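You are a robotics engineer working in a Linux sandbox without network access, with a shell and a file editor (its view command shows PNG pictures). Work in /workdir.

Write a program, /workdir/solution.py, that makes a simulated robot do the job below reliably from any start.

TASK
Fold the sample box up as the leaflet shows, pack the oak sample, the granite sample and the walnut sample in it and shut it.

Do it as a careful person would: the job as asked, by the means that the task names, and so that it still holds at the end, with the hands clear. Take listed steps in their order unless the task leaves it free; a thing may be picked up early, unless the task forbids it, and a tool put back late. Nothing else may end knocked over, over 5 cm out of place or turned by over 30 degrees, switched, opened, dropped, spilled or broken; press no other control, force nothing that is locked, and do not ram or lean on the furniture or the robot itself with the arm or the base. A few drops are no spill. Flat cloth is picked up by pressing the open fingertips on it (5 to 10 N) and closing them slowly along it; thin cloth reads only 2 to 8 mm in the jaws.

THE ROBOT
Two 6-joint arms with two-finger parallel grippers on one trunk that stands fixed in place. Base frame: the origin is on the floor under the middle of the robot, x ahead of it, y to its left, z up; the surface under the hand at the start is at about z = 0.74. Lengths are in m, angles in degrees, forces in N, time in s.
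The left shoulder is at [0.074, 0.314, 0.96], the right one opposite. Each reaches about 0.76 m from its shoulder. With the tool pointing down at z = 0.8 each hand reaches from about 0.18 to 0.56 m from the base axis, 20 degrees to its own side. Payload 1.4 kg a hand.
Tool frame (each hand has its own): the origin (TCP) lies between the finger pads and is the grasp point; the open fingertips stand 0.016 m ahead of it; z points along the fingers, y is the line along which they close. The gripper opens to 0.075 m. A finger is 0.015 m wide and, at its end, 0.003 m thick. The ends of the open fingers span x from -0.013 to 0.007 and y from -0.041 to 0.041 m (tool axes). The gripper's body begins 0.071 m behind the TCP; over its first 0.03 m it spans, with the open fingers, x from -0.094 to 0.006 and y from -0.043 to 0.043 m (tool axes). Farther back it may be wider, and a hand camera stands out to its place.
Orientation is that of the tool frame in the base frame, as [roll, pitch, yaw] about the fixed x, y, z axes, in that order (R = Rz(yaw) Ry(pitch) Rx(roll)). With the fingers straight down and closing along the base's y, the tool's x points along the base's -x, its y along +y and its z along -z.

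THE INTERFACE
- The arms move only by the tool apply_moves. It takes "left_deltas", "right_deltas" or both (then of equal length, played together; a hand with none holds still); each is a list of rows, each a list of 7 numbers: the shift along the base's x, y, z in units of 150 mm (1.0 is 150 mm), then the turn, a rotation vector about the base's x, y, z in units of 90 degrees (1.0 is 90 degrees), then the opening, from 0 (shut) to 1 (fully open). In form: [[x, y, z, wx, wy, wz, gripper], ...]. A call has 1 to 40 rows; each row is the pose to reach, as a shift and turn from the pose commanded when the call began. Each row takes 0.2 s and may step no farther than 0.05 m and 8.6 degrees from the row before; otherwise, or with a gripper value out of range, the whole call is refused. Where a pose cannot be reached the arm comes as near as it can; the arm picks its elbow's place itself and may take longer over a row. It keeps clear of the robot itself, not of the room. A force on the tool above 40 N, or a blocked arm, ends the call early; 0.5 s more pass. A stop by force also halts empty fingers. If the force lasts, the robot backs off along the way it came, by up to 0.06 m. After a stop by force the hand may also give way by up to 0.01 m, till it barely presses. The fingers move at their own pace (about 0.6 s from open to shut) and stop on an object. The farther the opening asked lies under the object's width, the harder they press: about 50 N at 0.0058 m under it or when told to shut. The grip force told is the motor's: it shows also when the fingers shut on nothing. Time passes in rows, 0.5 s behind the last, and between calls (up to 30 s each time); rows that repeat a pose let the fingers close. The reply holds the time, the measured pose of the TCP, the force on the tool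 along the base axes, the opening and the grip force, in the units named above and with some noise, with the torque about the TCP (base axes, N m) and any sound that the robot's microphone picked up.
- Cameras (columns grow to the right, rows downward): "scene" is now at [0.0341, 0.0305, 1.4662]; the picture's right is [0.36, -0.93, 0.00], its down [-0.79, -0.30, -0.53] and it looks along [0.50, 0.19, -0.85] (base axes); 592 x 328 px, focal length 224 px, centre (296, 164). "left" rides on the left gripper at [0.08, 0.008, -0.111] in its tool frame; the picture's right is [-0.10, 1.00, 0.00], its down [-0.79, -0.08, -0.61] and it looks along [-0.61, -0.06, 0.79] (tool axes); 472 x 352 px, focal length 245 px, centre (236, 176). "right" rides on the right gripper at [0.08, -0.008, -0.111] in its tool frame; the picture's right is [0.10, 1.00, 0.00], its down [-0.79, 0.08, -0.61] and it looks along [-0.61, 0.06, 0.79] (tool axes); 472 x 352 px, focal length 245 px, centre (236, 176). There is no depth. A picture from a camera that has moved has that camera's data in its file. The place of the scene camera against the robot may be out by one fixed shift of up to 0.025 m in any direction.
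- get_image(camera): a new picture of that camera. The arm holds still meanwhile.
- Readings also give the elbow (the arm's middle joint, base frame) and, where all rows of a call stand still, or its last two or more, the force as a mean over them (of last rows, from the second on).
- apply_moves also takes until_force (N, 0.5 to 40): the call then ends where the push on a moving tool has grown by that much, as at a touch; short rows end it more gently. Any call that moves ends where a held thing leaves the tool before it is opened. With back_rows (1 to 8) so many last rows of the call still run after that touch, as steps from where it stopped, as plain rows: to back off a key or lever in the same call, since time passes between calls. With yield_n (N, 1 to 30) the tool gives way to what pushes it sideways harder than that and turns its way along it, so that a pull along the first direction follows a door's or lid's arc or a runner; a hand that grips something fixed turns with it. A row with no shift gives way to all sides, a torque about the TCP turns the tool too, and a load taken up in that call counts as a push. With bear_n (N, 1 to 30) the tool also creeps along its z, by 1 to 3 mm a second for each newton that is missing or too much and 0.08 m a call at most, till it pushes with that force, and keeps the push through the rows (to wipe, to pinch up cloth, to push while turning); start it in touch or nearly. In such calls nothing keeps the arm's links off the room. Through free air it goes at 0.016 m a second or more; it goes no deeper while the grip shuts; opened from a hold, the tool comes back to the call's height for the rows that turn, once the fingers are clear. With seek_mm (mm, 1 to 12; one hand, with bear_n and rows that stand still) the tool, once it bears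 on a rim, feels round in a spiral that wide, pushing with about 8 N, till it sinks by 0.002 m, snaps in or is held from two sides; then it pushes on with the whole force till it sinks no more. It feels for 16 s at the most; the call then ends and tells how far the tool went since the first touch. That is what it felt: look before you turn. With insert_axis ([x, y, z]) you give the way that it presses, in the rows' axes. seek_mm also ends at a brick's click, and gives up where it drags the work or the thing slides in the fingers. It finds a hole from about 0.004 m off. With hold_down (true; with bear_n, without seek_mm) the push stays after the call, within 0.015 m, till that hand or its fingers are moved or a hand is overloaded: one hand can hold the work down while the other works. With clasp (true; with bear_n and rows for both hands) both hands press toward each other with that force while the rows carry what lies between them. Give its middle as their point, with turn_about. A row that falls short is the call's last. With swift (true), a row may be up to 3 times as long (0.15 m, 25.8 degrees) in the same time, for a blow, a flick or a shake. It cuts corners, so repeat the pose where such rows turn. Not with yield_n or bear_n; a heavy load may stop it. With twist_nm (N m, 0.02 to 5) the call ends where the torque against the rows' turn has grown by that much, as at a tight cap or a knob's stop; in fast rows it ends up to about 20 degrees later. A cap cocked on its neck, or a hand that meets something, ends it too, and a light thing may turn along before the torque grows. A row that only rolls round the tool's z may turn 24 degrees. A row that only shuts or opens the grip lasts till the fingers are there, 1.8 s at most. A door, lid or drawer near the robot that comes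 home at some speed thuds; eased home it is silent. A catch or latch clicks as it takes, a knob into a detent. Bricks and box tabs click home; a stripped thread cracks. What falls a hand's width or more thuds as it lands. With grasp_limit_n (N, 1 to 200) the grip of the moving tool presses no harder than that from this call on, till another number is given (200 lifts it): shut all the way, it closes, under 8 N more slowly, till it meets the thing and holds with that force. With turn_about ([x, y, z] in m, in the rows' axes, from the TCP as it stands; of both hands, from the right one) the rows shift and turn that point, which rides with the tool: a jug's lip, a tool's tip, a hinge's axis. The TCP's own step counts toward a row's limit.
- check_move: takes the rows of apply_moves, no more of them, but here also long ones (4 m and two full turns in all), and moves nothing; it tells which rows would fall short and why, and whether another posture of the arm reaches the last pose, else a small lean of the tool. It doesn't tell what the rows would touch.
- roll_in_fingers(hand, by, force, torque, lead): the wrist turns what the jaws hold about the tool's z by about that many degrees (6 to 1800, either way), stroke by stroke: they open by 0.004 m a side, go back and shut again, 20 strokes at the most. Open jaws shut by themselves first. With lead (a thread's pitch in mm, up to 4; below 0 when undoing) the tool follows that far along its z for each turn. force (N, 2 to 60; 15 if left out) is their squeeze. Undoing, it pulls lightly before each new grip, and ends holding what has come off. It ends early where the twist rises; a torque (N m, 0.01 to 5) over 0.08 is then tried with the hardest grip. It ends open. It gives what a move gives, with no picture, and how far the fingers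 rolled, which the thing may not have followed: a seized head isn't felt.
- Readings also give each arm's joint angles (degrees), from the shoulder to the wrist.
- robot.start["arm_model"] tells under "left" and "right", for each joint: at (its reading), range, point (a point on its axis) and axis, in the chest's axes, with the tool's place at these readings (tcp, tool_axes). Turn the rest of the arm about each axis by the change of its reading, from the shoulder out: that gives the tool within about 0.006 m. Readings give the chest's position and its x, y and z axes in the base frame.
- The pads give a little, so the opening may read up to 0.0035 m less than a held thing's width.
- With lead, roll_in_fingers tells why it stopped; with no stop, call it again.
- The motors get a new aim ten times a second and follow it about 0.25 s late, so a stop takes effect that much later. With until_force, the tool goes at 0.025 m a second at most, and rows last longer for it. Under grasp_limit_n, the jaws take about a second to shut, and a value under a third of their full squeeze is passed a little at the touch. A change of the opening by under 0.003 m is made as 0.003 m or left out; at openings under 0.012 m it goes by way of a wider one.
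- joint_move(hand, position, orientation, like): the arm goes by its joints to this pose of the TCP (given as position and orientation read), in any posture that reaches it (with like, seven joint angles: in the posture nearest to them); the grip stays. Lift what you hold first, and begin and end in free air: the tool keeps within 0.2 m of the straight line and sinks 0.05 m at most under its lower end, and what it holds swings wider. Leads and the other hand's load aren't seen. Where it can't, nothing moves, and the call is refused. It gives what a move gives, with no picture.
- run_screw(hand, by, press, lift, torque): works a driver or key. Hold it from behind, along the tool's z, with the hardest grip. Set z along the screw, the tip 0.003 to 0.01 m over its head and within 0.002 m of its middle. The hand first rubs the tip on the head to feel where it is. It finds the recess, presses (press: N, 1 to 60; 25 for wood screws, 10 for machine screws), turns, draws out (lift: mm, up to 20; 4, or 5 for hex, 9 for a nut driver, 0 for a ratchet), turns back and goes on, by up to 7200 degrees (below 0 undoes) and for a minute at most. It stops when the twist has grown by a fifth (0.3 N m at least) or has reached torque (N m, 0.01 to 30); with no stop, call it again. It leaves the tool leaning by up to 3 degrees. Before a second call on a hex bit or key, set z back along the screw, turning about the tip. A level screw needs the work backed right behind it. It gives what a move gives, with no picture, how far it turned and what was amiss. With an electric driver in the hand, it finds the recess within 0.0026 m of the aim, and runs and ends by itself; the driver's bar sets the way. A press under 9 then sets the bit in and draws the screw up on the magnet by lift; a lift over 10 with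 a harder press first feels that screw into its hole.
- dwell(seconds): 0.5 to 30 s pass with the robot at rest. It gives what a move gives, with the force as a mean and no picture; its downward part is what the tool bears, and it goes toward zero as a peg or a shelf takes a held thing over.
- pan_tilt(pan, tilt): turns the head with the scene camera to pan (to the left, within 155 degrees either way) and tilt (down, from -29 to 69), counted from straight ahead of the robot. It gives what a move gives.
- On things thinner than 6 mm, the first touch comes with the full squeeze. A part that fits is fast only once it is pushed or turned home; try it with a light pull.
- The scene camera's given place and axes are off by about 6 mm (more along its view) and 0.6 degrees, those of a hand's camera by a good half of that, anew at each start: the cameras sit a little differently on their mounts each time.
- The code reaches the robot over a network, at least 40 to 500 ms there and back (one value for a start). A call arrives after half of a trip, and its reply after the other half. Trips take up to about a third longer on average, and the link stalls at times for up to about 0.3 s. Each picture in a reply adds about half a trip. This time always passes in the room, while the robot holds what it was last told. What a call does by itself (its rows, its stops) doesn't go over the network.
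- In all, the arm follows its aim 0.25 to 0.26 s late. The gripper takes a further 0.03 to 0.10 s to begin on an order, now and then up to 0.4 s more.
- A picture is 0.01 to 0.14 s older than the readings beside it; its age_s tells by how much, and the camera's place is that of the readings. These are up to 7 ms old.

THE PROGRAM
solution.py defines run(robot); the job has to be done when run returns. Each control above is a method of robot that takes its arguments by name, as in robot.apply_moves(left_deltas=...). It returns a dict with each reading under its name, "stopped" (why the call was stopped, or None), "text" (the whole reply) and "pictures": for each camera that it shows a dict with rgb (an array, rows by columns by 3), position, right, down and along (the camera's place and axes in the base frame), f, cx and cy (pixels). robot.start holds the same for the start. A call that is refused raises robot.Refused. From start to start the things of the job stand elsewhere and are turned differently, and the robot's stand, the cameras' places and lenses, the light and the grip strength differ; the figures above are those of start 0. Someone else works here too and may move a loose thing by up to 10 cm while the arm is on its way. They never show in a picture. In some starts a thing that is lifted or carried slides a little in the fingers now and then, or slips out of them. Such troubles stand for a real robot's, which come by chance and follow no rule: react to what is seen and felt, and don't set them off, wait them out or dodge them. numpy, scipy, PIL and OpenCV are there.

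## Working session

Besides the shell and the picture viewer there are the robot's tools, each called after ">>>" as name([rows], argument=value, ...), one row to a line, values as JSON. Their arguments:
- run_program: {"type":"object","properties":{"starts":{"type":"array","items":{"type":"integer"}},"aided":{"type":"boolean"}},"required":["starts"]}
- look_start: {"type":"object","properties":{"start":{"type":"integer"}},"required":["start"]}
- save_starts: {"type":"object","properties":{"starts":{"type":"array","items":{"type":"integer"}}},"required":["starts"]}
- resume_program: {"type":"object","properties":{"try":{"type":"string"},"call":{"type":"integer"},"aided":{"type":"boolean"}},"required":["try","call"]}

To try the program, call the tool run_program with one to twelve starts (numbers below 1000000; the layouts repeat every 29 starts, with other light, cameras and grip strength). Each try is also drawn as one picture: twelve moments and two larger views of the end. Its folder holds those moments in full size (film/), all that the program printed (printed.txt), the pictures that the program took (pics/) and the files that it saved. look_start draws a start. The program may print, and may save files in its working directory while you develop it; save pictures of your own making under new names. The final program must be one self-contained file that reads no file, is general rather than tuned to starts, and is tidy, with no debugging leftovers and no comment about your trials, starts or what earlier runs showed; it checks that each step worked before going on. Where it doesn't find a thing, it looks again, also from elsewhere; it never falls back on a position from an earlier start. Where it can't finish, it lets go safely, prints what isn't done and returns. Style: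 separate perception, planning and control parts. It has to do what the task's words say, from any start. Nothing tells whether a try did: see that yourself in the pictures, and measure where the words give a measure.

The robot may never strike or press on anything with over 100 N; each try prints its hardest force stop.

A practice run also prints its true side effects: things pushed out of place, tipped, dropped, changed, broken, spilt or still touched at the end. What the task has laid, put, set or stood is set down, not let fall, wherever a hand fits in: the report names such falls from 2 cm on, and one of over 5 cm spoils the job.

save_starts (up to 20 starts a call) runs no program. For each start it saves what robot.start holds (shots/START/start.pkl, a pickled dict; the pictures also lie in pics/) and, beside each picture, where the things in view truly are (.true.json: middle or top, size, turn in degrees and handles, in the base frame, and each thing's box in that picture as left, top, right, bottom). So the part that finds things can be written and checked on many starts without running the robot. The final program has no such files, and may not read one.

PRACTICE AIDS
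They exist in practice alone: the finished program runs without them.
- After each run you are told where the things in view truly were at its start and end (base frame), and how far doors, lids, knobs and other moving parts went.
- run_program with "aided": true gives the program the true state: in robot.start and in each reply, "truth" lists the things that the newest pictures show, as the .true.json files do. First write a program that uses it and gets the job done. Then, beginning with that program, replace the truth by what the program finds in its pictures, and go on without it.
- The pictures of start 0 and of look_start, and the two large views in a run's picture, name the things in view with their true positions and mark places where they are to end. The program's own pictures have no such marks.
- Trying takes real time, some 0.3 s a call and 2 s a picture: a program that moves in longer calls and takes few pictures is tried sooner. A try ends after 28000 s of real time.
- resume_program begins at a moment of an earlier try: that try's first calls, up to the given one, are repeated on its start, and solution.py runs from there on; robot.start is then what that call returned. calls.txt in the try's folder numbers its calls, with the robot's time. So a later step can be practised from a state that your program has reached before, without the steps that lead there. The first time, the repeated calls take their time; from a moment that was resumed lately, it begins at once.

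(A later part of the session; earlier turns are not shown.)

```bash
cd /workdir; sed -n 1,520p prog/p6_job.py
```

```text
# ---------------------------------------------------------------------------------------------
# The job. Each step begins with what is known of the box, and looks at what it has done.
# ---------------------------------------------------------------------------------------------

ROLLED = {'front': 90, 'top': 90, 'inner': 90, ('side', 1): 91, ('side', -1): 91,
          ('front ear', 1): 90, ('front ear', -1): 90}
SPRUNG = {'back': 45, 'lid': 40, 'tuck': 60}
SHUT = {'back': 88, 'lid': 92, 'tuck': 90}
FAINT, CLEAR = 0.22, 0.38


def sprung_back(top):
    """The angle at which a crease comes to rest after it has been bent to top."""
    return top * ramp(top, [90, 120, 160], [0.45, 0.52, 0.56])


class Job:
    def __init__(self, rig):
        self.rig, self.left, self.right = rig, rig.left, rig.right
        self.box, self.bench, self.packed = Box(None, {}), None, []
        self.holding = self.tucked = False

    def steps(self):
        return [('finding the blank', self.get_ready),
                ('folding up the far side', self.fold_far_side),
                ('folding up the near side', self.fold_near_side),
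                ('folding in the front ears', lambda: self.fold_ears('front ear')),
                ('rolling over the front wall', self.roll_front_wall),
                ('locking the front wall', self.lock_front_wall),
                ('folding in the back ears', lambda: self.fold_ears('back ear')),
                ('folding up the back wall', self.fold_back_wall),
                ('folding the wings and the tuck flap', self.fold_lid_flaps),
                ('setting the box out for packing', self.set_out),
                ('packing the oak sample', lambda: self.pack('oak')),
                ('packing the granite sample', lambda: self.pack('granite')),
                ('packing the walnut sample', lambda: self.pack('walnut')),
                ('shutting the lid', self.shut)]

    # --- keeping track of the box ---

    def angle(self, name):
        return self.box.angles.get(name, 0)

    def headroom(self):
        """How high over the table the fingertips pass everything."""
        if self.box.pose is None:
            return 150
        top = 1000 * (np.concatenate(corners(self.box))[:, 2].max() - TABLE)
        return max(100, top + 45) + 15 * any(arm.laden() for arm in self.rig.arms)

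    def park(self, *arms):
        for arm in arms:
            self.rig.park(arm, self.headroom())

    def search(self, unsure={}):
        """Looks all over the table for the box, with the head."""
        self.let_go()
        self.park(*self.rig.arms)
        for pan, tilt in HEAD_VIEWS:
            self.rig.call('pan_tilt', pan=pan, tilt=tilt)
            picture = self.rig.picture()
            fit = track_box([picture], find_box(picture, self.box.angles, unsure), unsure, 12)
            if convincing(fit) and (self.bench or find_bench(picture)):
                self.box = fit.box
                return picture
        raise Trouble('the box is nowhere to be seen')

    def view(self, arm, plans):
        plan = self.rig.choose(arm, plans, self.headroom())
        self.rig.travel(arm, plan[0].aims[0], self.headroom())
        return self.rig.picture(arm)

    def look(self, unsure={}, u=0, *others):
        """Looks at the box, about the point u of its middle line, and measures the unsure angles.

        others are further guesses: changed angles and their unsure ranges.
        """
        for _ in range(2):
            point, yaw = apply(self.box.pose, [u / 1000, 0, 0]), heading(self.box.pose[:, 0])
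            pictures = [self.view(self.right, survey_views(self.right.chain, point, yaw + by))
                        for by in (90, 0)]
            fit = best_fit(pictures, [track_box(pictures, bent(self.box, angles), ranges)
                                      for angles, ranges in (({}, unsure), *others)])
            if convincing(fit):
                self.box = fit.box
                return
            self.search(unsure)
        raise Trouble('the box does not look as it should')

    def approach(self, arm, planner):
        """Brings the hand to the start of a plan, and makes sure that the box is still there."""
        sure = False
        for _ in range(4):
            plan = self.rig.choose(arm, planner(self.box), self.headroom())
            hover = plan[0].aims[0]
            self.rig.travel(arm, hover, max(self.headroom(), tip_height(hover) + 30))
            arm.trim()
            picture = self.rig.picture(arm)
            for sample in self.packed:
                picture.cover(picture.free, apply(self.box.pose @ sample, SAMPLE_CORNERS), 0)
            fit = refit_box([picture], self.box, 2, (6, 4, 3, 2))
            if fit.share > 0.4 and apart(fit.box.pose, self.box.pose)[0] < 6:
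                return moved(plan, fit.box.pose @ inverse(self.box.pose))
            if sure:
                return plan
            before = self.box.pose
            if arm is self.left:
                self.park(self.left)
                self.look()
                self.park(self.right)
            else:
                self.look()
            sure = apart(before, self.box.pose)[0] < 6
        raise Trouble('the box keeps moving')

    def work(self, planner):
        """Carries out a plan with the right hand, and tells whether it went to its end."""
        plan = self.approach(self.right, planner)
        try:
            self.rig.perform(self.right, plan)
        except Halted:
            self.rig.back_off(self.right)
            return False
        return True

    # --- getting ready ---

    def calibrate(self, arm, point, slack):
        pictures = []
        for view in CALIBRATION_VIEWS[arm.name]:
            for plan in calibration_views(arm.chain, point, view):
                if arm.chain.follows([plan[0].aims[0].T], arm.last.q):
                    self.rig.travel(arm, plan[0].aims[0])
                    pictures.append(self.rig.picture(arm))
                    break
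        self.park(arm)
        return calibrate_arm(arm.nominal, pictures, self.box, slack)

    def get_ready(self):
        """Finds the blank and the bench, and calibrates the right arm and the head on the blank."""
        self.search()
        before = self.box.pose
        result = self.calibrate(self.right, before[:3, 3], 20)
        picture = self.search()
        if result is None or apart(before, self.box.pose)[0] > 8:
            raise Trouble('the right hand sees the blank unclearly')
        offsets, self.box = result
        self.right.correct(offsets)
        self.rig.head_error = picture.error(fit_camera(picture, self.box, 40).cameras[0])
        picture.correct(self.rig.head_error)
        self.bench = find_bench(picture)
        if self.bench is None:
            raise Trouble('the edges of the table are not seen')
        self.tucked = under_shirt(self.box, self.bench) is not None

    def calibrate_left(self):
        self.park(self.right)
        result = self.calibrate(self.left, apply(self.box.pose, [0.13, 0, 0]), 0.7)
        before = self.box.pose
        self.look()
        if result is None or apart(before, self.box.pose)[0] > 5:
            raise Trouble('the left hand sees the box unclearly')
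        self.left.correct(result[0])

    # --- placing and holding the box ---

    def slide_to(self, goal, slack=15):
        for _ in range(4):
            distance, angle = apart(self.box.pose, goal)
            if distance < slack and angle < 6:
                return
            self.let_go()
            planner = drag_plans if self.angle('floor') > 10 else slide_plans
            if self.work(lambda box: planner(box, goal)):
                self.box = Box(goal, self.box.angles)
            self.look()
        raise Trouble('the box does not slide to its place')

    def free_from_shirt(self):
        """Keeps a blank that was tucked under the shirt's edge from taking the shirt along."""
        for _ in range(3):
            point = under_shirt(self.box, self.bench)
            if not self.tucked or point is None:
                return
            *take, tug = self.approach(self.right, lambda box: tug_plans(box, self.bench, point))
            self.rig.perform(self.right, take)
            *pin, brace = self.rig.choose(self.left, pin_plans(self.left.chain, self.bench, point))
            self.rig.travel(self.left, pin[0].aims[0], self.headroom())
            self.holding = True
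            self.rig.perform(self.left, pin)
            with contextlib.suppress(Halted):
                self.rig.move({self.right: tug.aims, self.left: brace.aims}, hold=3)
            self.rig.move({self.right: [Aim(self.right.T, 0)], self.left: pin[-1].aims[-1:]})
            self.rig.back_off(self.right)
            self.bench = find_bench(self.search()) or self.bench
            self.look()

    def hold_lid(self):
        if self.left.mount is None:
            self.calibrate_left()
        if not self.holding:
            plan = self.approach(self.left, lambda box: hold_plans(self.left.chain, box))
            self.holding = True
            self.rig.perform(self.left, plan)

    def let_go(self):
        if self.holding:
            self.holding = False
            self.rig.move({self.left: [lifted(self.left.last.aim, h) for h in (0, 40)]}, 15)
            self.park(self.left)

    # --- folding ---

    def fold_flap(self, name, top, enough, middle, flip, u):
        """Overbends a flap, pass by pass, till it stays up far enough.

        middle is the place along its crease, flip the camera's side and u where to look.
        """
        for count in range(9):
            start = self.angle(name)
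            if start >= enough:
                return
            pinch = Pinch(name, start, top, count % 3 if start < 9 else 0)
            self.work(lambda box: pinch.plans(box, middle, flip))
            unsure = {name: (pinch.start - 6, max(start, sprung_back(pinch.top)) + 25)}
            if pinch.top > 90:
                unsure.update({ear: (-45, 10) for ear in NAMES if PANELS[ear].parent == name})
            self.look(unsure, u)
            if start > enough - 12:
                top += 2
        if self.angle(name) < enough - 4:
            raise Trouble('a flap does not stay up')

    def fold_far_side(self):
        """The side is first raised where the blank lies, to have a handle for sliding it."""
        self.fold_flap(('side', -1), 132, 56, 0, -1, 0)
        self.free_from_shirt()
        self.slide_to(place_for_sides(self.bench), 25)
        self.fold_flap(('side', -1), 157, 84, 0, -1, 0)

    def fold_near_side(self):
        self.slide_to(place_for_sides(self.bench), 25)
        self.fold_flap(('side', 1), 157, 84, 0, 1, 0)

    def fold_ears(self, kind):
        self.slide_to(place_for_walls(self.bench))
        self.hold_lid()
        for name in (kind, 1), (kind, -1):
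            for top in (158, 162, 166, 170):
                start = self.angle(name)
                if start < 76:
                    self.work(lambda box: ear_plans(self.right.chain, box, name, top))
                    self.look({name: (start - 10, 115), ('side', name[1]): (75, 100)},
                              40 if kind == 'back ear' else -40)
            if self.angle(name) < 76:
                raise Trouble('an ear does not stay in')

    def raise_front_wall(self):
        self.slide_to(place_for_walls(self.bench), 22)
        self.hold_lid()
        for _ in range(4):
            if self.angle('top') + self.angle('inner') > 33:
                return
            self.work(lambda box: front_plans(box, raise_plan))
            self.box = bent(self.box, {'front': 45, 'top': 42, 'inner': 3})
            self.look({'front': (0, 66), 'top': (0, 66)}, -50, ({'top': 0}, {'front': (0, 66)}))
        raise Trouble('the front wall does not stay up')

    def look_at_front(self):
        """The wall is rolled, or has sprung back with its inner wall little or much bent."""
        self.box = bent(self.box, {'front': 45, 'top': 45, 'inner': 5})
        self.look({'front': (36, 60), 'inner': (-21, 30)}, -30, (ROLLED, {}),
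                  ({'top': 50, 'inner': 60}, {'front': (36, 60), 'inner': (30, 75)}))

    def roll_front_wall(self):
        for _ in range(5):
            if self.angle('front') > 80:
                return
            self.raise_front_wall()
            self.work(lambda box: front_plans(box, roll_plan))
            self.look_at_front()
        raise Trouble('the inner wall does not stay in')

    def lock_front_wall(self):
        for _ in range(4):
            self.roll_front_wall()
            self.hold_lid()
            self.work(click_plans)
            self.look_at_front()
            if self.angle('front') > 80:
                if 'click' in self.rig.sounds:
                    return
                self.work(seat_plans)
                self.look_at_front()
        raise Trouble('the tabs do not click home')

    def fold_back_wall(self):
        """Leaves the lid flat on the table, with the tray tipped up on the creased back wall."""
        self.let_go()
        for top in (92, 92, 96):
            if self.angle('floor') > 28:
                return
            self.work(lambda box: back_wall_plans(box, top))
            self.box = bent(self.box, {'floor': 40, 'back': 0})
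            self.look({'floor': (0, 60)}, 110, ({'floor': 0, 'back': 40}, {'back': (0, 60)}))
        if self.angle('floor') <= 28:
            raise Trouble('the back wall does not stay up')

    def fold_lid_flaps(self):
        self.slide_to(shift(5, -10) @ place_for_walls(self.bench), 18)
        for s in (1, -1):
            self.fold_flap(('wing', s), 166, 90, 208, s, 200)
        self.fold_flap('tuck', 120, 55, 30, 1, 240)

    def set_out(self):
        """Sets the tray on its floor where both hands reach it."""
        goal = place_for_packing(self.bench)
        for _ in range(4):
            distance, angle = apart(self.box.pose, goal)
            if distance < 22 and angle < 8 and self.angle('floor') < 4:
                return
            opening = self.angle('floor') + self.angle('back')
            if self.work(lambda box: carry_plans(box, goal)):
                self.box = Box(goal, self.box.angles)
            self.box = bent(self.box, {'floor': 0, 'back': opening})
            self.look({'back': (20, 60)}, 40, ({'floor': opening, 'back': 0}, {'floor': (20, 60)}))
        raise Trouble('the box does not stand where it should')

    # --- packing and shutting ---

    def only(self, arm):
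        """Takes the other hand out of the way."""
        self.park(self.left if arm is self.right else self.right)
        return arm

    def nearer_hand(self, point):
        return self.left if point[1] > 0 else self.right

    def peer(self, point, asides=(0, 30, -30)):
        """A close picture of a point."""
        arm = self.only(self.nearer_hand(point))
        return self.view(arm, sample_views(arm.chain, point, asides))

    def locate(self, name, points):
        """Looks about one point after the other. What may be the sample gets a second look."""
        kind, best = name if name == 'oak' else MATERIAL[name], Sample(None, FAINT)
        others = [self.box.pose @ sample for sample in self.packed]
        for point in points:
            first = self.peer(point)
            guess = find_sample(first, kind, point, others)
            if guess.score > best.score and at_hand(guess.pose[:3, 3]):
                pictures = [first, self.peer(guess.pose[:3, 3], (35, -35, 20, -20, 0))]
                sample = match_sample(pictures, kind, guess.pose, 30, span(0, 6, 3),
                                      (-BOARD, 0, 6, 12, 18, 24), others=others)
                best = max(best, sample, key=lambda s: s.score)
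            if best.score > CLEAR:
                break
        if best.pose is None:
            raise Trouble(f'the {name} sample is nowhere to be seen')
        return best

    def hand_for(self, sample):
        """The hand that takes a sample most easily and can also put it in, if there is one."""
        def first(plans):
            return next((plan for plan in plans if within_reach(arm.chain, arm.last.q, plan)), None)

        for most, arm in itertools.product((1, 3, 6, 9), (self.right, self.left)):
            plan = first(pick_plans(arm.chain, self.box, sample, most))
            if plan and first(put_plans(arm.chain, self.box, held_pose(plan, sample), self.packed)):
                return arm
        return None

    def draw_near(self, arm, sample):
        plan = self.rig.choose(arm, draw_plans(arm.chain, sample), self.headroom())
        self.rig.travel(arm, plan[0].aims[0], self.headroom())
        self.rig.perform(arm, plan)

    def pick_up(self, arm, material, sample, sure):
        """Returns where the sample lies in the tool frame, or None if it has not been taken."""
        plan = self.rig.choose(arm, pick_plans(arm.chain, self.box, sample), self.headroom())
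        self.rig.travel(arm, plan[0].aims[0], self.headroom())
        arm.trim()
        seen = match_sample([self.rig.picture(arm)], material, sample, 20, span(0, 6, 2), span(3, 12, 3))
        there = seen.score > FAINT and np.linalg.norm((seen.pose - sample)[:2, 3]) < 0.017
        if not (there or sure):
            return None
        aimed = moved(plan, seen.pose @ inverse(sample)) if there else plan
        self.rig.perform(arm, aimed[:2])
        take, lift = moved(aimed[2:], shift(z=arm.held_up() + 4 - FEEL))
        self.rig.perform(arm, [take])
        if not arm.laden():
            self.rig.back_off(arm)
            return None
        self.rig.perform(arm, [lift])
        return held_pose(plan, sample)

    def put_in(self, arm, material, held):
        """Sets the sample down in the tray, and returns where it is seen or else was felt to be."""
        plan = self.approach(arm, lambda box: put_plans(arm.chain, box, held, self.packed))
        self.rig.perform(arm, plan[:2])
        felt = arm.laden() and abs(arm.held_up()) < 8
        self.rig.perform(arm, plan[2:])
        place = plan[1].aims[0].T @ held
        place = on_table(*place[:2, 3], heading(place[:, 0]), place[2, 3])
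        picture = self.peer((place + self.box.pose)[:3, 3] / 2)
        seen = match_sample([picture], material, place, 24, span(0, 15, 3), pull=0.002)
        return seen if seen.score > FAINT else Sample(place, CLEAR * felt)

    def fetch(self, material, sample, sure):
        """Takes a sample to the tray, or at least nearer. Returns what is then known of it."""
        able = self.hand_for(sample)
        arm = self.only(able or self.nearer_hand(sample[:3, 3]))
        try:
            if not able:
                self.draw_near(arm, sample)
            elif (held := self.pick_up(arm, material, sample, sure)) is not None:
                return self.put_in(arm, material, held)
        except Halted:
            sample = arm.T
            self.rig.back_off(arm)
            self.park(self.left)
            self.look({'back': (0, 60)}, 40)
        return Sample(sample, 0)

    def pack(self, name):
        """A sample that has been moved or has slipped is first sought where it was last."""
        last = []
        for _ in range(7):
            sample = self.locate(name, last + SEARCH_POINTS)
            sure = sample.score > CLEAR and any(
                np.linalg.norm(point[:2] - sample.pose[:2, 3]) < 0.008 for point in last)
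            if not in_tray(self.box, sample.pose):
                sample = self.fetch(MATERIAL[name], sample.pose, sure)
            if sample.score > FAINT and in_tray(self.box, sample.pose):
                self.packed.append(inverse(self.box.pose) @ sample.pose)
                return
            last = [np.r_[sample.pose[:2, 3], TABLE]]
        raise Trouble(f'the {name} sample does not get into the tray')

    def shut(self):
        for _ in range(4):
            self.only(self.right)
            plans = {self.right: self.approach(self.right, tuck_plans),
                     self.left: self.rig.choose(self.left, lid_plans(self.box), self.headroom())}
            self.rig.travel(self.left, plans[self.left][0].aims[0], self.headroom())
            try:
                self.rig.perform_together(plans)
            except Halted:
                for arm in plans:
                    self.rig.back_off(arm)
            self.park(self.left)
            self.box = bent(self.box, SPRUNG)
            self.look({'back': (25, 90), 'lid': (0, 90)}, 0, (SHUT, {'lid': (66, 96)}))
            if self.angle('back') > 80 and self.angle('back') + self.angle('lid') > 170:
                return
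        raise Trouble('the lid does not stay shut')

    # --- trouble ---

    def withdraw(self):
        """Lets go of everything and takes the hands away."""
        self.let_go()
        self.park(*self.rig.arms)

    def attempt(self, step):
        """Does a step. After trouble it clears the view, looks anew and tries again."""
        for left in (2, 1, 0):
            try:
                return step()
            except Trouble:
                if not left:
                    raise
                self.withdraw()
                if self.bench:
                    self.look()


def run(robot):
    job = Job(Rig(robot))
    steps = job.steps()
    try:
        while steps:
            job.attempt(steps[0][1])
            del steps[0]
    except Trouble as trouble:
        print(f'Stopped because {trouble}. Not done: ' + ', '.join(what for what, _ in steps) + '.')
    try:
        job.withdraw()
    except Trouble as trouble:
        print(f'The hands are not parked, because {trouble}.')
```

```bash
cd /workdir; sed -n 1,330p prog/p4_plan.py
```

```text
# ---------------------------------------------------------------------------------------------
# Planning: each planner yields plans, best first. A plan is a list of strokes that begins and
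# ends in free air. An aim tells the tool's pose, its opening and the load that it is to exert.
# ---------------------------------------------------------------------------------------------

NOTHING = np.zeros(3)
HARDEST = 200
Aim = namedtuple('Aim', 'T width force torque', defaults=(NOTHING, NOTHING))
Stroke = namedtuple('Stroke', 'aims step hold squeeze exact firm',
                    defaults=(25, 1, HARDEST, False, False))
ramp = np.interp


def attitude(yaw=0, lean=0, pitch=0):
    """The hand pointing down: lean rolls it about its x, pitch points it away from its camera."""
    return turn(Z, yaw) @ turn(X, lean) @ turn(Y, -pitch) @ DOWN


def pointing(point, bearing, lean):
    """The hand at a point, leaning so that it points along a bearing, its camera to the side."""
    return pose(point) @ turn(Z, bearing) @ turn(Y, -lean) @ attitude(90)


def tilted(chain, T, deg, about=None):
    """A pose tilted about a point so that the hand comes nearer to the shoulder."""
    about = T[:3, 3] if about is None else about
    return turn(np.cross(Z, chain.inward(T)), deg, 1000 * about) @ T


def tips(T, width=0, force=NOTHING, torque=NOTHING, finger=0):
    """The aim that puts the middle of the fingertips at T, or the inner face of one finger."""
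    tool = T @ shift(0, -finger * width / 2, -TIP)
    return Aim(tool, width, force, torque + np.cross(T[:3, 3] - tool[:3, 3], force))


def lifted(aim, height):
    return Aim(up(aim.T, height), aim.width)


def loaded(aim, share):
    return aim._replace(force=share * aim.force, torque=share * aim.torque)


def moved(plan, T):
    return [stroke._replace(aims=[aim._replace(T=T @ aim.T) for aim in stroke.aims]) for stroke in plan]


def within_reach(chain, q, plan):
    """The harder a plan presses, the farther it has to keep the joints from their stops."""
    aims = [aim for stroke in plan for aim in stroke.aims]
    room = np.radians(3 + 0.2 * max(np.linalg.norm(aim.force) for aim in aims))
    return chain.follows([aim.T for aim in aims], q, room)


def tip_height(aim):
    return 1000 * (apply(aim.T, [0, 0, TIP / 1000])[2] - TABLE)


def aloft(chain, q, aim, height):
    """An aim above the given one with the fingertips at least so high over the table."""
    T = up(aim.T, max(0, height - tip_height(aim)))
    for pull, tilt in ((0, 0), (20, 0), (40, 0), (60, 10), (90, 15), (120, 25), (160, 30)):
        over = tilted(chain, pose(pull / 1000 * chain.inward(T)) @ T, tilt)
        if chain.follows([over], q):
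            return Aim(over, aim.width)
    return Aim(aim.T, aim.width)


# --- looking ---

PARK = {'left': pose([0.26, 0.3, 1.0]) @ attitude(),
        'right': pose([0.27, -0.46, 1.0]) @ attitude(-37)}
CAMERA = np.array([0.08, 0, -0.111])
HEAD_VIEWS = [(-25, 55), (-10, 60), (-40, 50), (-25, 66), (0, 50)]
# Tool poses for calibration, from the point looked at: x, y, z, yaw, lean and pitch.
CALIBRATION_VIEWS = {
    'right': [(-60, 0, 260, 0, 0, -8), (-60, 0, 130, 0, 0, 0), (-30, -130, 100, 0, 55, 25),
              (-60, -50, 100, -40, -10, 10), (0, 40, 140, -85, 0, 0), (0, 60, 250, -80, 0, -5),
              (-20, 110, 110, 0, -50, 30), (60, -30, 130, 30, 10, 30), (20, 0, 150, 10, 25, 5),
              (0, -60, 140, 85, 0, 0), (-20, -70, 250, 75, 0, -5)],
    'left': [(-60, 180, 220, -60, 0, 10), (-40, 130, 140, -60, 0, 25), (-60, 100, 110, -90, 0, 30),
             (-60, 100, 100, -140, 35, 0), (0, 140, 130, -100, 20, 35), (40, 130, 110, -50, 0, 45),
             (-100, 80, 120, -20, -30, 15), (-100, 60, 100, 0, -35, 10), (20, 130, 110, 30, -45, 0)]}


def calibration_views(chain, point, view):
    T = pose(point) @ shift(*view[:3]) @ attitude(*view[3:])
    for pull in (0, 0.03, 0.06, 0.09):
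        yield [Stroke([Aim(pose(pull * chain.inward(T)) @ T, OPEN)])]


def survey_views(chain, point, bearing, height=370):
    """Views of a point from high up, looking along a bearing or against it, the jaws shut."""
    for tilt, aside in itertools.product((0, 8, 16, 24, 32), (0, 20, -20)):
        own = chain.bearing(pose(point))
        for yaw in sorted((bearing + aside, bearing + aside + 180), key=lambda a: abs(wrap(a - own))):
            camera = pose(point) @ turn(Z, yaw) @ shift(-0.4 * height, 0, height) @ attitude(pitch=-8)
            yield [Stroke([Aim(tilted(chain, camera @ pose(-CAMERA), tilt, point), 0)])]


# --- folding a flap that hangs on a panel on the table ---

class Pinch:
    """Folds a flap by closing the jaws across its crease.

    One finger is the anchor: it presses the panel on the table. The other catches the flap's edge
    and drives it up and over, while the hand leans so that the edge does not have to slide. At
    last the driving fingertip bears on the flap's face, as far from the crease as it can.
    """
    MOST_LEAN = 32

    def __init__(self, name, start, wanted, dip=0):
        panel = PANELS[name]
        self.name, self.dip, self.flat = name, dip, start < 9
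        self.start = 0 if self.flat else start
        self.outward = np.cross(Z, panel.axis)
        self.width = max((np.array(panel.outline) - panel.about[:2]) @ self.outward[:2])
        self.anchor = min(70 - 3 * self.flat - self.width * cos(self.start), 67)
        self.top = next((a for a in np.arange(self.start, wanted) if self.barred(a)), wanted)

    def edge(self, angle, inset=0):
        """Where the flap's edge, or a point inside it, lies from the anchor's tip."""
        along = self.width - inset
        return np.array([self.anchor + along * cos(angle) + 1.5 * sin(angle),
                         along * sin(angle) - 1.5 - 1.5 * cos(angle)])

    def sticking_lean(self, angle):
        edge, depth = self.edge(min(angle, 125)), max(self.edge(self.start)[1], 0)
        return heading(edge) - np.degrees(np.arcsin(depth / np.linalg.norm(edge))) - self.dip

    def lean(self, angle):
        bearing = min(heading(self.edge(max(angle, 120), 8)), self.MOST_LEAN)
        least = ramp(angle, [0, 30, max(70, self.start), 120], [-10, 0, 0, bearing])
        return np.clip(self.sticking_lean(angle), least, bearing)

    def barred(self, angle):
        """Whether the edge would jam on the driving finger, or the flap would lift the anchor."""
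        lean = self.lean(angle)
        jams = self.sticking_lean(angle) > self.MOST_LEAN + 2 and angle - lean < 45
        return jams or self.flat and angle >= 50 or angle > 132 and self.anchor < 0.9 * self.width

    def gap(self, angle):
        lean = self.lean(angle)
        points = self.edge(angle, np.linspace(0, self.width, 200)).T - [0, 2.5 * sin(lean)]
        between = points @ [-sin(lean), cos(lean)] >= 0
        between[0] = True
        return (points @ [cos(lean), sin(lean)])[between].max()

    def plans(self, box, middle, flip):
        """middle is the place along the crease; flip tells on which side the camera is."""
        panel = PANELS[self.name]
        for side, pitch, along in itertools.product((flip, -flip), (0, 10, 20, 30), (0, -20, -40)):
            at = np.array(panel.about) * [1, 1, 0] + (middle + along) * np.abs(panel.axis)
            crease = box.pose @ pose(at / 1000, np.c_[panel.axis, self.outward, Z])
            yield self.plan(crease, side, pitch)

    def plan(self, crease, flip, pitch):
        def jaws(lean, width, press=0, push=0, torque=0, height=0):
            T = (crease @ shift(0, -self.anchor - 2.5, 3 + height) @ turn(X, lean)
                 @ attitude(90 - 90 * flip, 0, pitch) @ shift(-7 * np.sign(pitch), 2.5 * flip))
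            return tips(T, width, -press * Z - push * crease[:3, 1], torque * crease[:3, 0], -flip)

        def at(angle, lead, share=1, torque=0):
            lean, gap = self.lean(angle), self.gap(angle)
            press, push = ramp(lean, [20, 32], [26, 23]), ramp(lean, [20, 32], [5, 3])
            aim = jaws(lean, gap - min(lead, 2.5) * (angle > 100), share * press, share * push, torque)
            return aim._replace(width=np.clip(gap - lead, 0, OPEN))

        first, last, torque = self.lean(self.start), self.lean(self.top / 2), -0.3 * self.flat
        angles = np.linspace(self.start, self.top, min(int((self.top - self.start) / 4.5) + 2, 22))[1:]
        early = [a for a in angles if a - self.lean(a) < 62]
        late = angles[len(early):]
        fold = [at(a, 12, torque=ramp(a, [0, 15, 70], [0, 0.2, 0])) for a in early]
        fold += [at(a, ramp(a, [late[0], late[0] + 25], [12, 2.5]),
                    torque=-0.3 * max(sin(a - 90 - self.lean(a)), 0)) for a in late]
        back = [at(a, 0, share) for a, share in
                zip(np.linspace(self.top, self.top / 2, 8)[1:], np.linspace(0.9, 0.4, 7))]
        landing = [jaws(first, OPEN, press) for press in (0, 2, 4, 5, 6, 9, 14, 20)]
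        pressing = jaws(first, OPEN, 26, torque=torque)
        catch = [pressing._replace(width=70), pressing._replace(width=65),
                 at(self.start, 12, torque=torque)]
        return [Stroke([jaws(first, OPEN, height=55), jaws(first, OPEN, height=8), *landing,
                        pressing], 12),
                Stroke(catch, hold=4, squeeze=18 if self.flat else 12),
                Stroke([*fold, *fold[-1:] * 3, *back, jaws(last, OPEN, 8), jaws(last, OPEN),
                        jaws(last, OPEN, height=55)], squeeze=20)]


# --- holding and moving the box ---

TUG = np.linspace(0, 1, 13)[1:]


def place_for_sides(bench):
    """Both side walls lie clear of the robot's body and of the other things."""
    y = min(bench.right + 0.14, bench.shirt - 0.34)
    return on_table(ramp(y, [-0.47, -0.42], [0.375, 0.395]), y, 48)


def place_for_walls(bench):
    """The lid points to the left hand, and the inner wall overhangs the table's right edge."""
    y = min(bench.right + 0.145, bench.shirt - 0.33)
    x, yaw = (ramp(y, [-0.47, -0.42, -0.37], at) for at in ([0.36, 0.38, 0.39], [75, 83, 89]))
    return on_table(max(x, bench.front + 0.11), y, yaw)


def place_for_packing(bench):
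    """Both hands reach the tray."""
    return on_table(max(0.35, bench.front + 0.07), min(bench.shirt - 0.12, -0.16), 90)


def hold_plans(chain, box):
    """Presses the lid on the table with the shut fingers, leaning out of the other hand's way."""
    point = apply(box.pose, [0.258, 0, 0.004])
    for lean, aside in ((40, 20), (40, 10), (44, 10), (44, 0)):
        T = pointing(point, chain.bearing(pose(point)) - aside, lean)
        yield [Stroke([tips(up(T, 70)), tips(up(T, 8)), tips(T), tips(T, force=-18 * Z)], 15)]


def pin_plans(chain, bench, point):
    """Presses the shirt on the table beyond a point, and then braces it against a tug."""
    x = np.clip(point[0], bench.shirt_front + 0.04, bench.shirt_back - 0.04)
    for pitch in (15, 25, 5, 35):
        T = on_table(x, point[1] + 0.025) @ shift(z=8) @ attitude(-90, 0, pitch)
        yield [Stroke([tips(up(T, 70)), tips(up(T, 32))]), Stroke([tips(T), tips(T, 0, -28 * Z)], 15),
               Stroke([tips(T, 0, ramp(s, [0.4, 1], [0, 10]) * Y - 28 * Z) for s in TUG])]


def take_strokes(grip, width=30):
    return [Stroke([tips(up(grip @ shift(z=-50), 20), width), tips(grip @ shift(z=-50), width),
                    tips(grip, width)]),
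            Stroke([tips(grip, w) for w in (width / 2, 0)], hold=4)]


def leave_strokes(grip, width=30):
    return [Stroke([tips(grip, w) for w in np.linspace(0, width, 5)[1:]], hold=2),
            Stroke([tips(grip @ shift(z=-60), width)])]


def slide_plans(box, goal):
    """Takes the box by its far side wall and slides it to a pose.

    It is turned a little short of its goal, so that the lid sweeps clear of the other things.
    """
    yaw, outward = heading(box.pose[:, 0]), 35 * cos(box.angles['side', -1])
    for short, pitch in itertools.product((0.03, 0), (0, -15, 15, -30)):
        grip = shift(30, -101.5 - outward, 22) @ attitude(pitch=pitch)
        x, y = goal[:2, 3] - [0, short]
        way = [on_table(x, y, yaw), on_table(x, y, heading(goal[:, 0])), goal]
        yield [*take_strokes(box.pose @ grip, 50),
               Stroke([tips(up(T @ grip, 1)) for T in way], 12, 2), *leave_strokes(goal @ grip, 50)]


def tug_plans(box, bench, point):
    """Takes the blank by its far side wall, and pulls a point of it out from under the shirt."""
    wall, (u, v, _) = -101.5 - 35 * cos(box.angles['side', -1]), 1000 * apply(inverse(box.pose), point)
    in_line = np.clip(u + (wall - v) * box.pose[1, 0] / box.pose[1, 1], -50, 50)
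    for along, pitch in itertools.product((in_line, 30), (0, -15, 15, -30)):
        grip = box.pose @ shift(along, wall, 22) @ attitude(pitch=pitch)
        way = (point[1] - bench.shirt + 0.09) * unit((grip[:3, 3] - point) * [1, 1, 0])
        yield [*take_strokes(grip, 50), Stroke([tips(pose(s * way) @ grip) for s in TUG])]


def tray_grip(box, tipped):
    """The grip on the far side wall when the tray is tipped so far about its back crease."""
    return box.pose @ turn(Y, tipped, BACK_CREASE) @ shift(-10, -101.5, 16) @ attitude(pitch=35)


def twisted(box, deg, about):
    return Box(box.pose @ turn(Z, deg, about), box.angles)


def back_wall_plans(box, top):
    """Creases the back wall by tipping the tray up over the lid, and lets it come back.

    Meanwhile the box is twisted on the table as far as the hand needs it.
    """
    def tipping(angle, twist, share=1):
        now = twisted(start, twist, BACK_CREASE)
        return tips(tray_grip(now, angle), 0, -3 * share * Z,
                    0.3 * share * min(angle / 20, 1) * now.pose[:3, 1])

    twists = itertools.product((0, 5, 10, 15, 20), (0, 10, 20, 30, 40), (0, 5, 10, 15))
    for first, most, last in sorted(twists, key=lambda t: 2 * t[0] + t[1] + 2 * t[2]):
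        start, tipped = twisted(box, -first, (-10, -101.5, 0)), box.angles.get('floor', 0)
        there = [tipping(a, (first + most) * a / top) for a in np.linspace(tipped, top, 24)]
        back = [tipping((0.44 + 0.56 * s) * top, first + last + s * (most - last), s)
                for s in np.linspace(1, 0, 13)]
        yield [*take_strokes(tray_grip(start, tipped), 40), Stroke(there, hold=12),
               Stroke(back, hold=2), *leave_strokes(back[-1].T @ shift(z=TIP))]


def drag_plans(box, goal):
    """Takes the tipped tray by its far side wall and drags the box to a pose, the lid down."""
    for twist in (0, 3, 5):
        first, last = (tray_grip(place, box.angles['floor'])
                       for place in (box, twisted(Box(goal, {}), twist, BACK_CREASE)))
        yield [*take_strokes(first, 40), Stroke([tips(last)], 12, 2), *leave_strokes(last)]


def carry_plans(box, goal):
    """Takes the tray by its far side wall, levels it and sets it down at a pose."""
    tipped, there = box.angles.get('floor', 0), Box(goal, {})
    for twist in (0, 5, 10, 15, 20):
        start = twisted(box, -twist, (-10, -101.5, 0))
        lower = [tips(tray_grip(start, a)) for a in np.linspace(tipped, min(tipped, 10), 6)]
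        over = tips(up(tray_grip(there, min(tipped, 6)), 10))
        yield [*take_strokes(tray_grip(start, tipped), 40), Stroke(lower),
               Stroke([lifted(lower[-1], 6), over, tips(tray_grip(there, 0), force=-2 * Z)], 15, 2),
               *leave_strokes(tray_grip(there, 0))]


# --- the ears and the front wall ---

SEAT = 12


def ear_plans(chain, box, name, top):
    """One finger sweeps the ear inward and pinches it against its side wall.

    At first the finger slides toward the crease, so that its push does not turn the box.
    """
    end, s = 1 if name[0] == 'back ear' else -1, name[1]
    start, wall = box.angles.get(name, 0), frame(box, ('side', s))
    crease = wall @ from_axes(np.array([end * 73.2, s * 127, 1.5]) / 1000,
                              [-end * X, np.cross(-s * Y, -end * X), -s * Y])
    finger = np.sign(crease[:3, 1] @ wall[:3, 2])

    def at(angle, tilt, clear=7, share=1):
        radius = ramp(angle, [0, 70, 110], [52, 38, 42])
```

```bash
cd /workdir; sed -n 330,624p prog/p4_plan.py
```

```text
        radius = ramp(angle, [0, 70, 110], [52, 38, 42])
        along = -radius * cos(angle) - 1.5 * sin(angle)
        inward = radius * sin(angle) - 1.5 * cos(angle) - ramp(angle, [60, 95], [6, 0])
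        across = cos(angle) * ramp(clear, [0, 3], [angle < 90, 1])
        drag = ramp(angle - start, [0, 20, 70, 100], [0, 1.2, 1, 0])
        force = share * 0.026 * max(angle - start + 10, 0) * (
            sin(angle) * crease[:3, 0] + across * wall[:3, 2])
        force += share * drag * (cos(angle) * crease[:3, 0] - sin(angle) * wall[:3, 2])
        T = tilted(chain, crease @ shift(along - ramp(angle, [0, 70], [0, 7]), finger * inward), tilt)
        return tips(T, max(inward + 1.5 + clear, 4), force, finger=finger)

    for tilt in (0, 4, -4, 8, -8, 12, -12, 16, 20):
        first, last = at(start - 14, tilt, share=0), at(80, tilt, 8, 0)
        back = zip(np.linspace(top - 10, 95, 6), np.linspace(0.8, 0, 6))
        yield [Stroke([lifted(first, 50), first]),
               Stroke([at(a, tilt, ramp(a, [110, 140], [7, 0])) for a in np.linspace(start, top, 22)],
                      hold=4),
               Stroke([*(at(a, tilt, -1.5, share) for a, share in back), last, lifted(last, 50)])]


def front_grip(box, u, z, lean=0, pitch=22):
    """The jaws across the front wall, with the camera toward the robot."""
    return box.pose @ shift(u, 0, z) @ attitude(-90, lean, ramp(lean, [-30, 0, 20], [2, 8, pitch]))


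def front_point(angles, name, radius, depth=0):
    """The place (u, z) on a panel of the front so far from its crease and under its outer face."""
    face = frame(Box(np.eye(4), dict(zip(('front', 'top', 'inner'), angles))), name)
    return 1000 * apply(face, np.array([PANELS[name].about[0] - radius, 0, depth]) / 1000)[::2]


def front_force(box, angle, normal, along=0):
    """A force on a panel of the front that stands at an angle: on its face, and toward its root."""
    return box.pose[:3, :3] @ turn(Y, angle)[:3, :3] @ [along, 0, normal]


def front_plans(box, plan):
    for pitch, aside in ((22, 12), (28, 12), (28, 20), (34, 20), (34, 28)):
        yield plan(Box(box.pose @ shift(y=aside), box.angles), pitch)


def raise_plan(box, pitch):
    """One finger lifts the front wall by the inner wall's edge, and overbends it so that it goes
    slack. The other then backs it just under its top, while the hand leans to crease it there."""
    moment, start = 0.28, box.angles.get('front', 0)

    def on_edge(front, normal, along, out=0, depth=20, steep=-2):
        angles = front, *np.minimum(0.3 * (front - start), 9) * np.ones(2)
        T = front_grip(box, *front_point(angles, 'inner', 48 + out),
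                       min(22, 90 - sum(angles) - steep), pitch)
        return tips(T @ shift(z=depth), ramp(front, [6, 40], [OPEN, 30]),
                    front_force(box, sum(angles), normal, along), finger=-1)

    def backed(front, top, foot, head, steep=3, play=0):
        """foot and head are the shares of the full moment in the wall's two creases."""
        angles = front, top, 11 * head
        lean = 90 - sum(angles) - steep
        anchor = front_point(angles, 'front', WALL - 9, CARD + play / 2)
        width = (anchor - front_point(angles, 'inner', 48)) @ [cos(lean), sin(lean)]
        force = front_force(box, front, (foot - head) * moment / 0.049)
        return tips(front_grip(box, *anchor, lean), width + play / 2, force,
                    (foot + 4 * head) / 5 * moment * box.pose[:3, 1], 1)

    first, free = on_edge(start, 0, 0, 15), backed(44, 42, 0, 0, 6, 24)
    lift = [on_edge(a, ramp(a - start, [0, 25, 65], [0, 1.5, 2.7]),
                    ramp(a, [0, 25, 45, 65], [5.5, 5, 2.5, 2]), 0, ramp(a, [45, 84], [20, 30]))
            for a in np.linspace(start, 84, 22)]
    deeper = [on_edge(70, 1.5, 1, 0, 32, 3), on_edge(58, 0.5, 0.5, 0, 34, 8),
              on_edge(58, 0.5, 1, 0, 61, 8)]
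    bend = [backed(*state) for state in
            ((70, 10, 1, 0.6, 7, 8), (88, 13, 1.1, 1, 5, 2), (88, 26, 1, 1), (82, 38, 0.8, 1),
             (68, 54, 0.5, 1), (54, 70, 0.2, 1), (40, 86, 0, 1, 2))]
    return [Stroke([lifted(first, 70), first, on_edge(start, 0, 0), lift[0]], 15, 2),
            Stroke(lift + deeper, 8), Stroke(bend, 10, 4),
            Stroke([backed(42, 62, 0, 0.4), backed(44, 42, 0, 0, 6, 6), free], 10),
            Stroke([lifted(free, 80)])]


def roll_plan(box, pitch):
    """One finger pushes the creased inner wall over into the tray, and the jaws close the fold.

    The front wall has to stand upright against the ears, no more and no less, by the time the
    inner wall comes down on them. The outer finger keeps it there.
    """
    def on_face(front, top, inner, radius, push, press, lean, gap=0, out=0):
        angles = front, max(top, box.angles['top']), max(inner, box.angles['inner'])
        u, z = front_point(angles, 'inner', radius, -out)
        T = front_grip(box, u, z, lean, pitch) @ shift(-7, -ramp(lean, [0, 20], [0, 3]))
        width = min((u + 78.5 + gap) / cos(lean) - ramp(lean, [0, 20], [0, 3]), 60)
        return tips(T, width, front_force(box, 90, push, press), finger=1)

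    def behind(front, radius, depth, push):
        T = front_grip(box, *front_point((front, 0, 0), 'front', radius), 22, pitch)
        return tips(T @ shift(z=depth), OPEN, front_force(box, front, push), finger=-1)

    if box.angles['top'] + box.angles['inner'] < 80:
        first = on_face(42, 42, 0, 32, 0, 0, 22, 150, 25)
        upright = [on_face(*state) for state in (
            (42, 42, 0, 32, 0, 0, 22, 150), (58, 46, 2, 32, 1.8, 0.4, 20, 100),
            (73, 53, 4, 32, 2.6, 1.3, 20, 60), (85, 61, 6, 33, 3, 2.4, 20, 24))]
        level = [on_face(87, 68, 8, 34, 2.4, 3.8, 18, 12), on_face(88, 78, 10, 35, 1.3, 6, 14, 3)]
    else:
        upright = [behind(*state) for state in
                   ((42, WALL, 8, 0), (60, WALL, 10, 2), (75, 40, 0, 3.5), (88, 40, 0, 5))]
        first = Aim(pose(-0.012 * box.pose[:3, 0]) @ upright[0].T, OPEN)
        level = [on_face(88, 0, 0, 36, 5, 0, 12, 0, 6), on_face(89, 68, 0, 36, 2, 4, 10)]
    down = [on_face(89, 88, 13, 36, 0.5, 8, 10), on_face(90, 96, 22, 37, 0.3, 9, 6),
            on_face(90, 96, 40, 38, 1, 8, 3),
            tips(front_grip(box, -63, SEAT), 31, front_force(box, 90, 1.2, 6))]
    shut = [tips(front_grip(box, -73.1, SEAT), w, front_force(box, 90, 1, 3)) for w in (11, 0)]
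    return [Stroke([lifted(first, 50), first]), Stroke(upright, 8, exact=True),
            Stroke(level, 6, exact=True), Stroke(down, 6, exact=True), Stroke(shut, 3, 4),
            *seat_strokes(box)]


def seat_strokes(box):
    """Leans inward with the rolled wall in the jaws: the fold shears, and the tabs enter the slots."""
    def leaning(lean, share=1):
        aim = tips(front_grip(box, -68.6, SEAT, -lean), 9 + 25 * sin(lean), -(10 + 0.8 * lean) * Z,
                   min(lean / 6, 1) * box.pose[:3, 1], 1)
        return loaded(aim._replace(width=0), share)

    back = [leaning(7 + 8 * share, share) for share in np.linspace(1, 0, 8)]
    return [Stroke([leaning(lean) for lean in np.linspace(0, 15, 11)], 3, 4), Stroke(back, 3),
            *leave_strokes(back[-1].T @ shift(z=TIP), 44)]


def seat_plans(box):
    yield take_strokes(front_grip(box, -73.1, SEAT), 50) + seat_strokes(box)


def click_plans(box):
    """Presses on the top of the rolled wall, so that its tabs go home."""
    T = box.pose @ shift(-72, 0, 54) @ attitude(-30)
    yield [Stroke([tips(up(T, 40)), tips(T)], 12),
           *(Stroke([tips(T, force=-press * Z)], hold=3, firm=True) for press in (8, 16, 24, 32)),
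           Stroke([tips(T), tips(up(T, 40))])]


# --- packing ---

FEEL = 10
SEARCH_POINTS = [np.array([x, y, TABLE]) for x in (0.6, 0.45, 0.3)
                 for y in (0.15, 0.35, -0.05, -0.25, -0.45)]


def at_hand(point):
    """Whether a point is near enough to a shoulder to be looked at closely."""
    return np.hypot(point[0] - 0.06, abs(point[1]) - 0.3) < 0.74


def sample_views(chain, point, asides):
    """Views in which a point lies well clear of the fingers, as steep as they can be."""
    for slant, aside in itertools.product((20, 28, 34, 40, 46, 52, 57), asides):
        camera = (pose(point) @ turn(Z, chain.bearing(pose(point)) + aside)
                  @ shift(-300 * sin(slant) / cos(slant), 0, 300) @ attitude(pitch=slant - 16))
        yield [Stroke([Aim(camera @ pose(-CAMERA), 0)])]


def fouls(box, T, lowest):
    """Whether the gripper's body or the camera would touch the box or come too near the table."""
    middle, rays = T @ shift(z=-120), 1.05 * (BULK + [0, 0, 0.12])
    return (depths(inverse(middle) @ frames(box), rays).min() < 1
            or apply(T, BULK)[:, 2].min() < TABLE + lowest / 1000)


def hovering(chain, aim, height):
    return Aim(pose(height / 3000 * chain.inward(aim.T)) @ up(aim.T, height), aim.width)


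def pick_plans(chain, box, sample, most=9):
    """Takes a sample across its width, in ways that are no more awkward than most.

    The open fingers first feel for what it lies on. Far out, the hand is turned toward the
    shoulder: it comes down by the sample's end, slides along its near side, and the jaws square it.
    """
    def awkward(way):
        (skew, short), pitch, lean = way
        return (skew / 16) ** 2 + (short / 16) ** 2 + (pitch / 20 - 1) ** 2 + (lean / 6) ** 2

    off = wrap(2 * (chain.bearing(sample) - heading(sample[:, 0]))) / 2
    foot, side = pose(sample[:3, 3]) @ turn(Z, chain.bearing(sample) - off), np.sign(off)
    skews = [*itertools.product((0, 8, 15), (0, 10, 20)), (22, 5), (22, 12), (30, 6)]
    ways = itertools.product(skews, (0, 10, 20, 27, 34, 40, 45, 48), (0, 5, 10))
    for (skew, short), pitch, lean in sorted((w for w in ways if awkward(w) <= most), key=awkward):
        def jaws(width, along=0, across=0):
            height = 2 + 25 * sin(lean) + 7 * sin(pitch)
            return tips(foot @ shift(along - short, side * across, height)
                        @ attitude(side * skew, side * lean, pitch), width)

        shut, way_in = jaws(0), [jaws(min(66 + skew, OPEN))] * 2
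        if skew > 20:
            back, snug = 48 - short - 37.5 * sin(skew), 37.5 * cos(skew) - 6 * sin(skew) - 25
            way_in = [jaws(OPEN, -back, -5), jaws(OPEN, -back, snug), jaws(OPEN, 0, snug)]
        if chain.spans(shut.T) and not fouls(box, shut.T, 34 if skew < 20 else 22):
            yield [Stroke([hovering(chain, way_in[0], 60), lifted(way_in[0], 28)]),
                   Stroke([lifted(way_in[0], -FEEL)], 8, 2),
                   Stroke([*way_in, *way_in[-1:] * 2, shut], 6, 3),
                   Stroke([lifted(shut, 15), hovering(chain, shut, 60)], 12)]


def draw_plans(chain, sample):
    """Draws a sample that lies too far out a little toward the shoulder.

    The fingertips hook over its far edge, or else press on it as far out as they can.
    """
    inward = chain.inward(sample) / 1000
    top = apply(sample, np.array([16 * np.sign(inward @ sample[:3, 0]), 0, SAMPLE_SIZE[2]]) / 1000)
    for beyond, lean in itertools.product((36, 28, 18, 8), (42, 48, 53, 57)):
        first, last = (pointing(top + (by - beyond) * inward, chain.bearing(sample), lean)
                       for by in (0, 24))
        yield [Stroke([hovering(chain, tips(first), 60), tips(up(first, 18))]),
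               Stroke([tips(first), tips(first, force=-4 * Z)], 6, 2),
               Stroke([tips(last, force=3 * unit(inward) - 4 * Z)], 4, 3),
               Stroke([tips(last), hovering(chain, tips(last), 60)], 12)]


def held_pose(plan, sample):
    """Where a sample lies in the tool frame once the jaws have squared it."""
    T = plan[2].aims[-1].T
    foot, normal = apply(inverse(T), sample[:3, 3]) * [1, 0, 1], unit(T[2, :3] * [1, 0, 1])
    return from_axes(foot, [np.cross(Y, normal), Y, normal])


def put_plans(chain, box, held, packed):
    """Sets a sample on the tray's floor beside those that are packed, or else on one of them.

    These are given in the box frame. If the hand has to be pitched otherwise than it was, the
    sample turns in the loosened jaws.
    """
    def taken(v):
        return any(abs(1000 * other[1, 3] - v) < 44 for other in packed)

    def awkward(way):
        v, u, _, change, lean = way
        return 30 * slots[v] + v / 19 + (u / 15) ** 2 + (change / 12) ** 2 + (lean / 6) ** 2

    slots = {v: taken(v) for v in (-57, 0, 57)}
    ways = itertools.product(slots, (-12, 0, 12, 24), (0, 180), (0, 8, -8, 16, -16, -24),
                             (0, 5, -5, 10, -10))
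    for v, u, yaw, change, lean in sorted(ways, key=awkward):
        T = (box.pose @ shift(u, v, CARD + SAMPLE_SIZE[2] * slots[v]) @ turn(Z, yaw)
             @ turn(Y, -change) @ turn(X, lean) @ inverse(held))
        down, free = Aim(T, 0), Aim(T, 58)
        if chain.spans(T) and not fouls(box, T, 12):
            yield [Stroke([hovering(chain, down, 100), lifted(down, 70), lifted(down, 20)], 12),
                   Stroke([down, Aim(T, 0, -5 * Z)], 5, 2, 20), Stroke([down, free], hold=4),
                   Stroke([lifted(free, 62), hovering(chain, free, 100)], 15)]


def in_tray(box, sample):
    """Whether a sample lies in the tray, clear of where the lid's flaps will go."""
    points = 1000 * apply(inverse(box.pose) @ sample, SAMPLE_CORNERS)
    return (points > [-64, -94, -10]).all() and (points < [80, 94, 48]).all()


# --- shutting: the two hands' plans have their strokes side by side ---

AJAR = 68


def lid_plans(box):
    """The left fingertips push the lid over, and down once the tuck flap is in."""
    def on_lid(back, lid, push, clear=3):
        face, total = frame(bent(box, {'back': back, 'lid': lid}), 'lid'), back + lid
        point = apply(face, np.array([ramp(total, [40, 110], [245, 225]), 0, -clear]) / 1000)
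        lean = ramp(total, [40, 90, 160], [70, 65, last])
        return tips(pointing(point, heading(box.pose[:, 0]) - 180 + aside, lean), 0, push * face[:3, 2])

    back, lid = min(box.angles['back'], 82), min(box.angles.get('lid', 0), AJAR - 10)
    for aside, last in itertools.product((12, 20, 4, 28), (42, 48)):
        first = on_lid(back, lid, 0, 22)
        behind = [Aim(first.T @ shift(z=-by), 0) for by in (70, 50)]
        upright = [on_lid(a, max(lid, (a - back) / 4), (a - back) / 30) for a in np.linspace(back, 82, 10)]
        over = [on_lid(ramp(a, [50, AJAR], [82, 88]), a, ramp(a, [50, AJAR], [1.4, 2.5]))
                for a in np.linspace(max(lid, 13), AJAR, 12)]
        yield [Stroke([lifted(behind[0], 30), behind[1], first]), Stroke(upright + over), Stroke([]),
               Stroke([on_lid(88, AJAR, push) for push in (2.5, 3, 4.5, 5)]),
               Stroke([on_lid(90, a, 8) for a in (72, 75, 78, 81)]), Stroke([]),
               Stroke([*(on_lid(90, a, 10) for a in (84, 87, 90)), on_lid(90, 90, 14)]),
               Stroke([on_lid(90, 90, 0), on_lid(90, 90, 0, 40)])]


def tuck_plans(box):
    """The right fingertips keep the box from sliding, then push the tuck flap in over the wall."""
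    def at(u, z, lean, push=0):
        return tips(box.pose @ shift(u, 0, z) @ attitude(-90, lean), 0, push * (box.pose[:3, 0] + 0.4 * Z))

    stop = at(-82, 42, 35)
    yield [Stroke([Aim(up(stop.T @ shift(z=-30), 40), 0), Aim(stop.T @ shift(z=-12), 0), stop]),
           Stroke([]), Stroke([at(-108, 45, 35), at(-108, 56, 14)]),
           Stroke([at(u, 56, 14, ramp(u, [-94, -84, -66], [0, 4, 6]))
                   for u in (-98, -92, -86, -82, -78, -74, -71, -68, -65)]),
           Stroke([]), Stroke([at(-80, 58, 14), at(-105, 75, 20)]), Stroke([]), Stroke([])]
```

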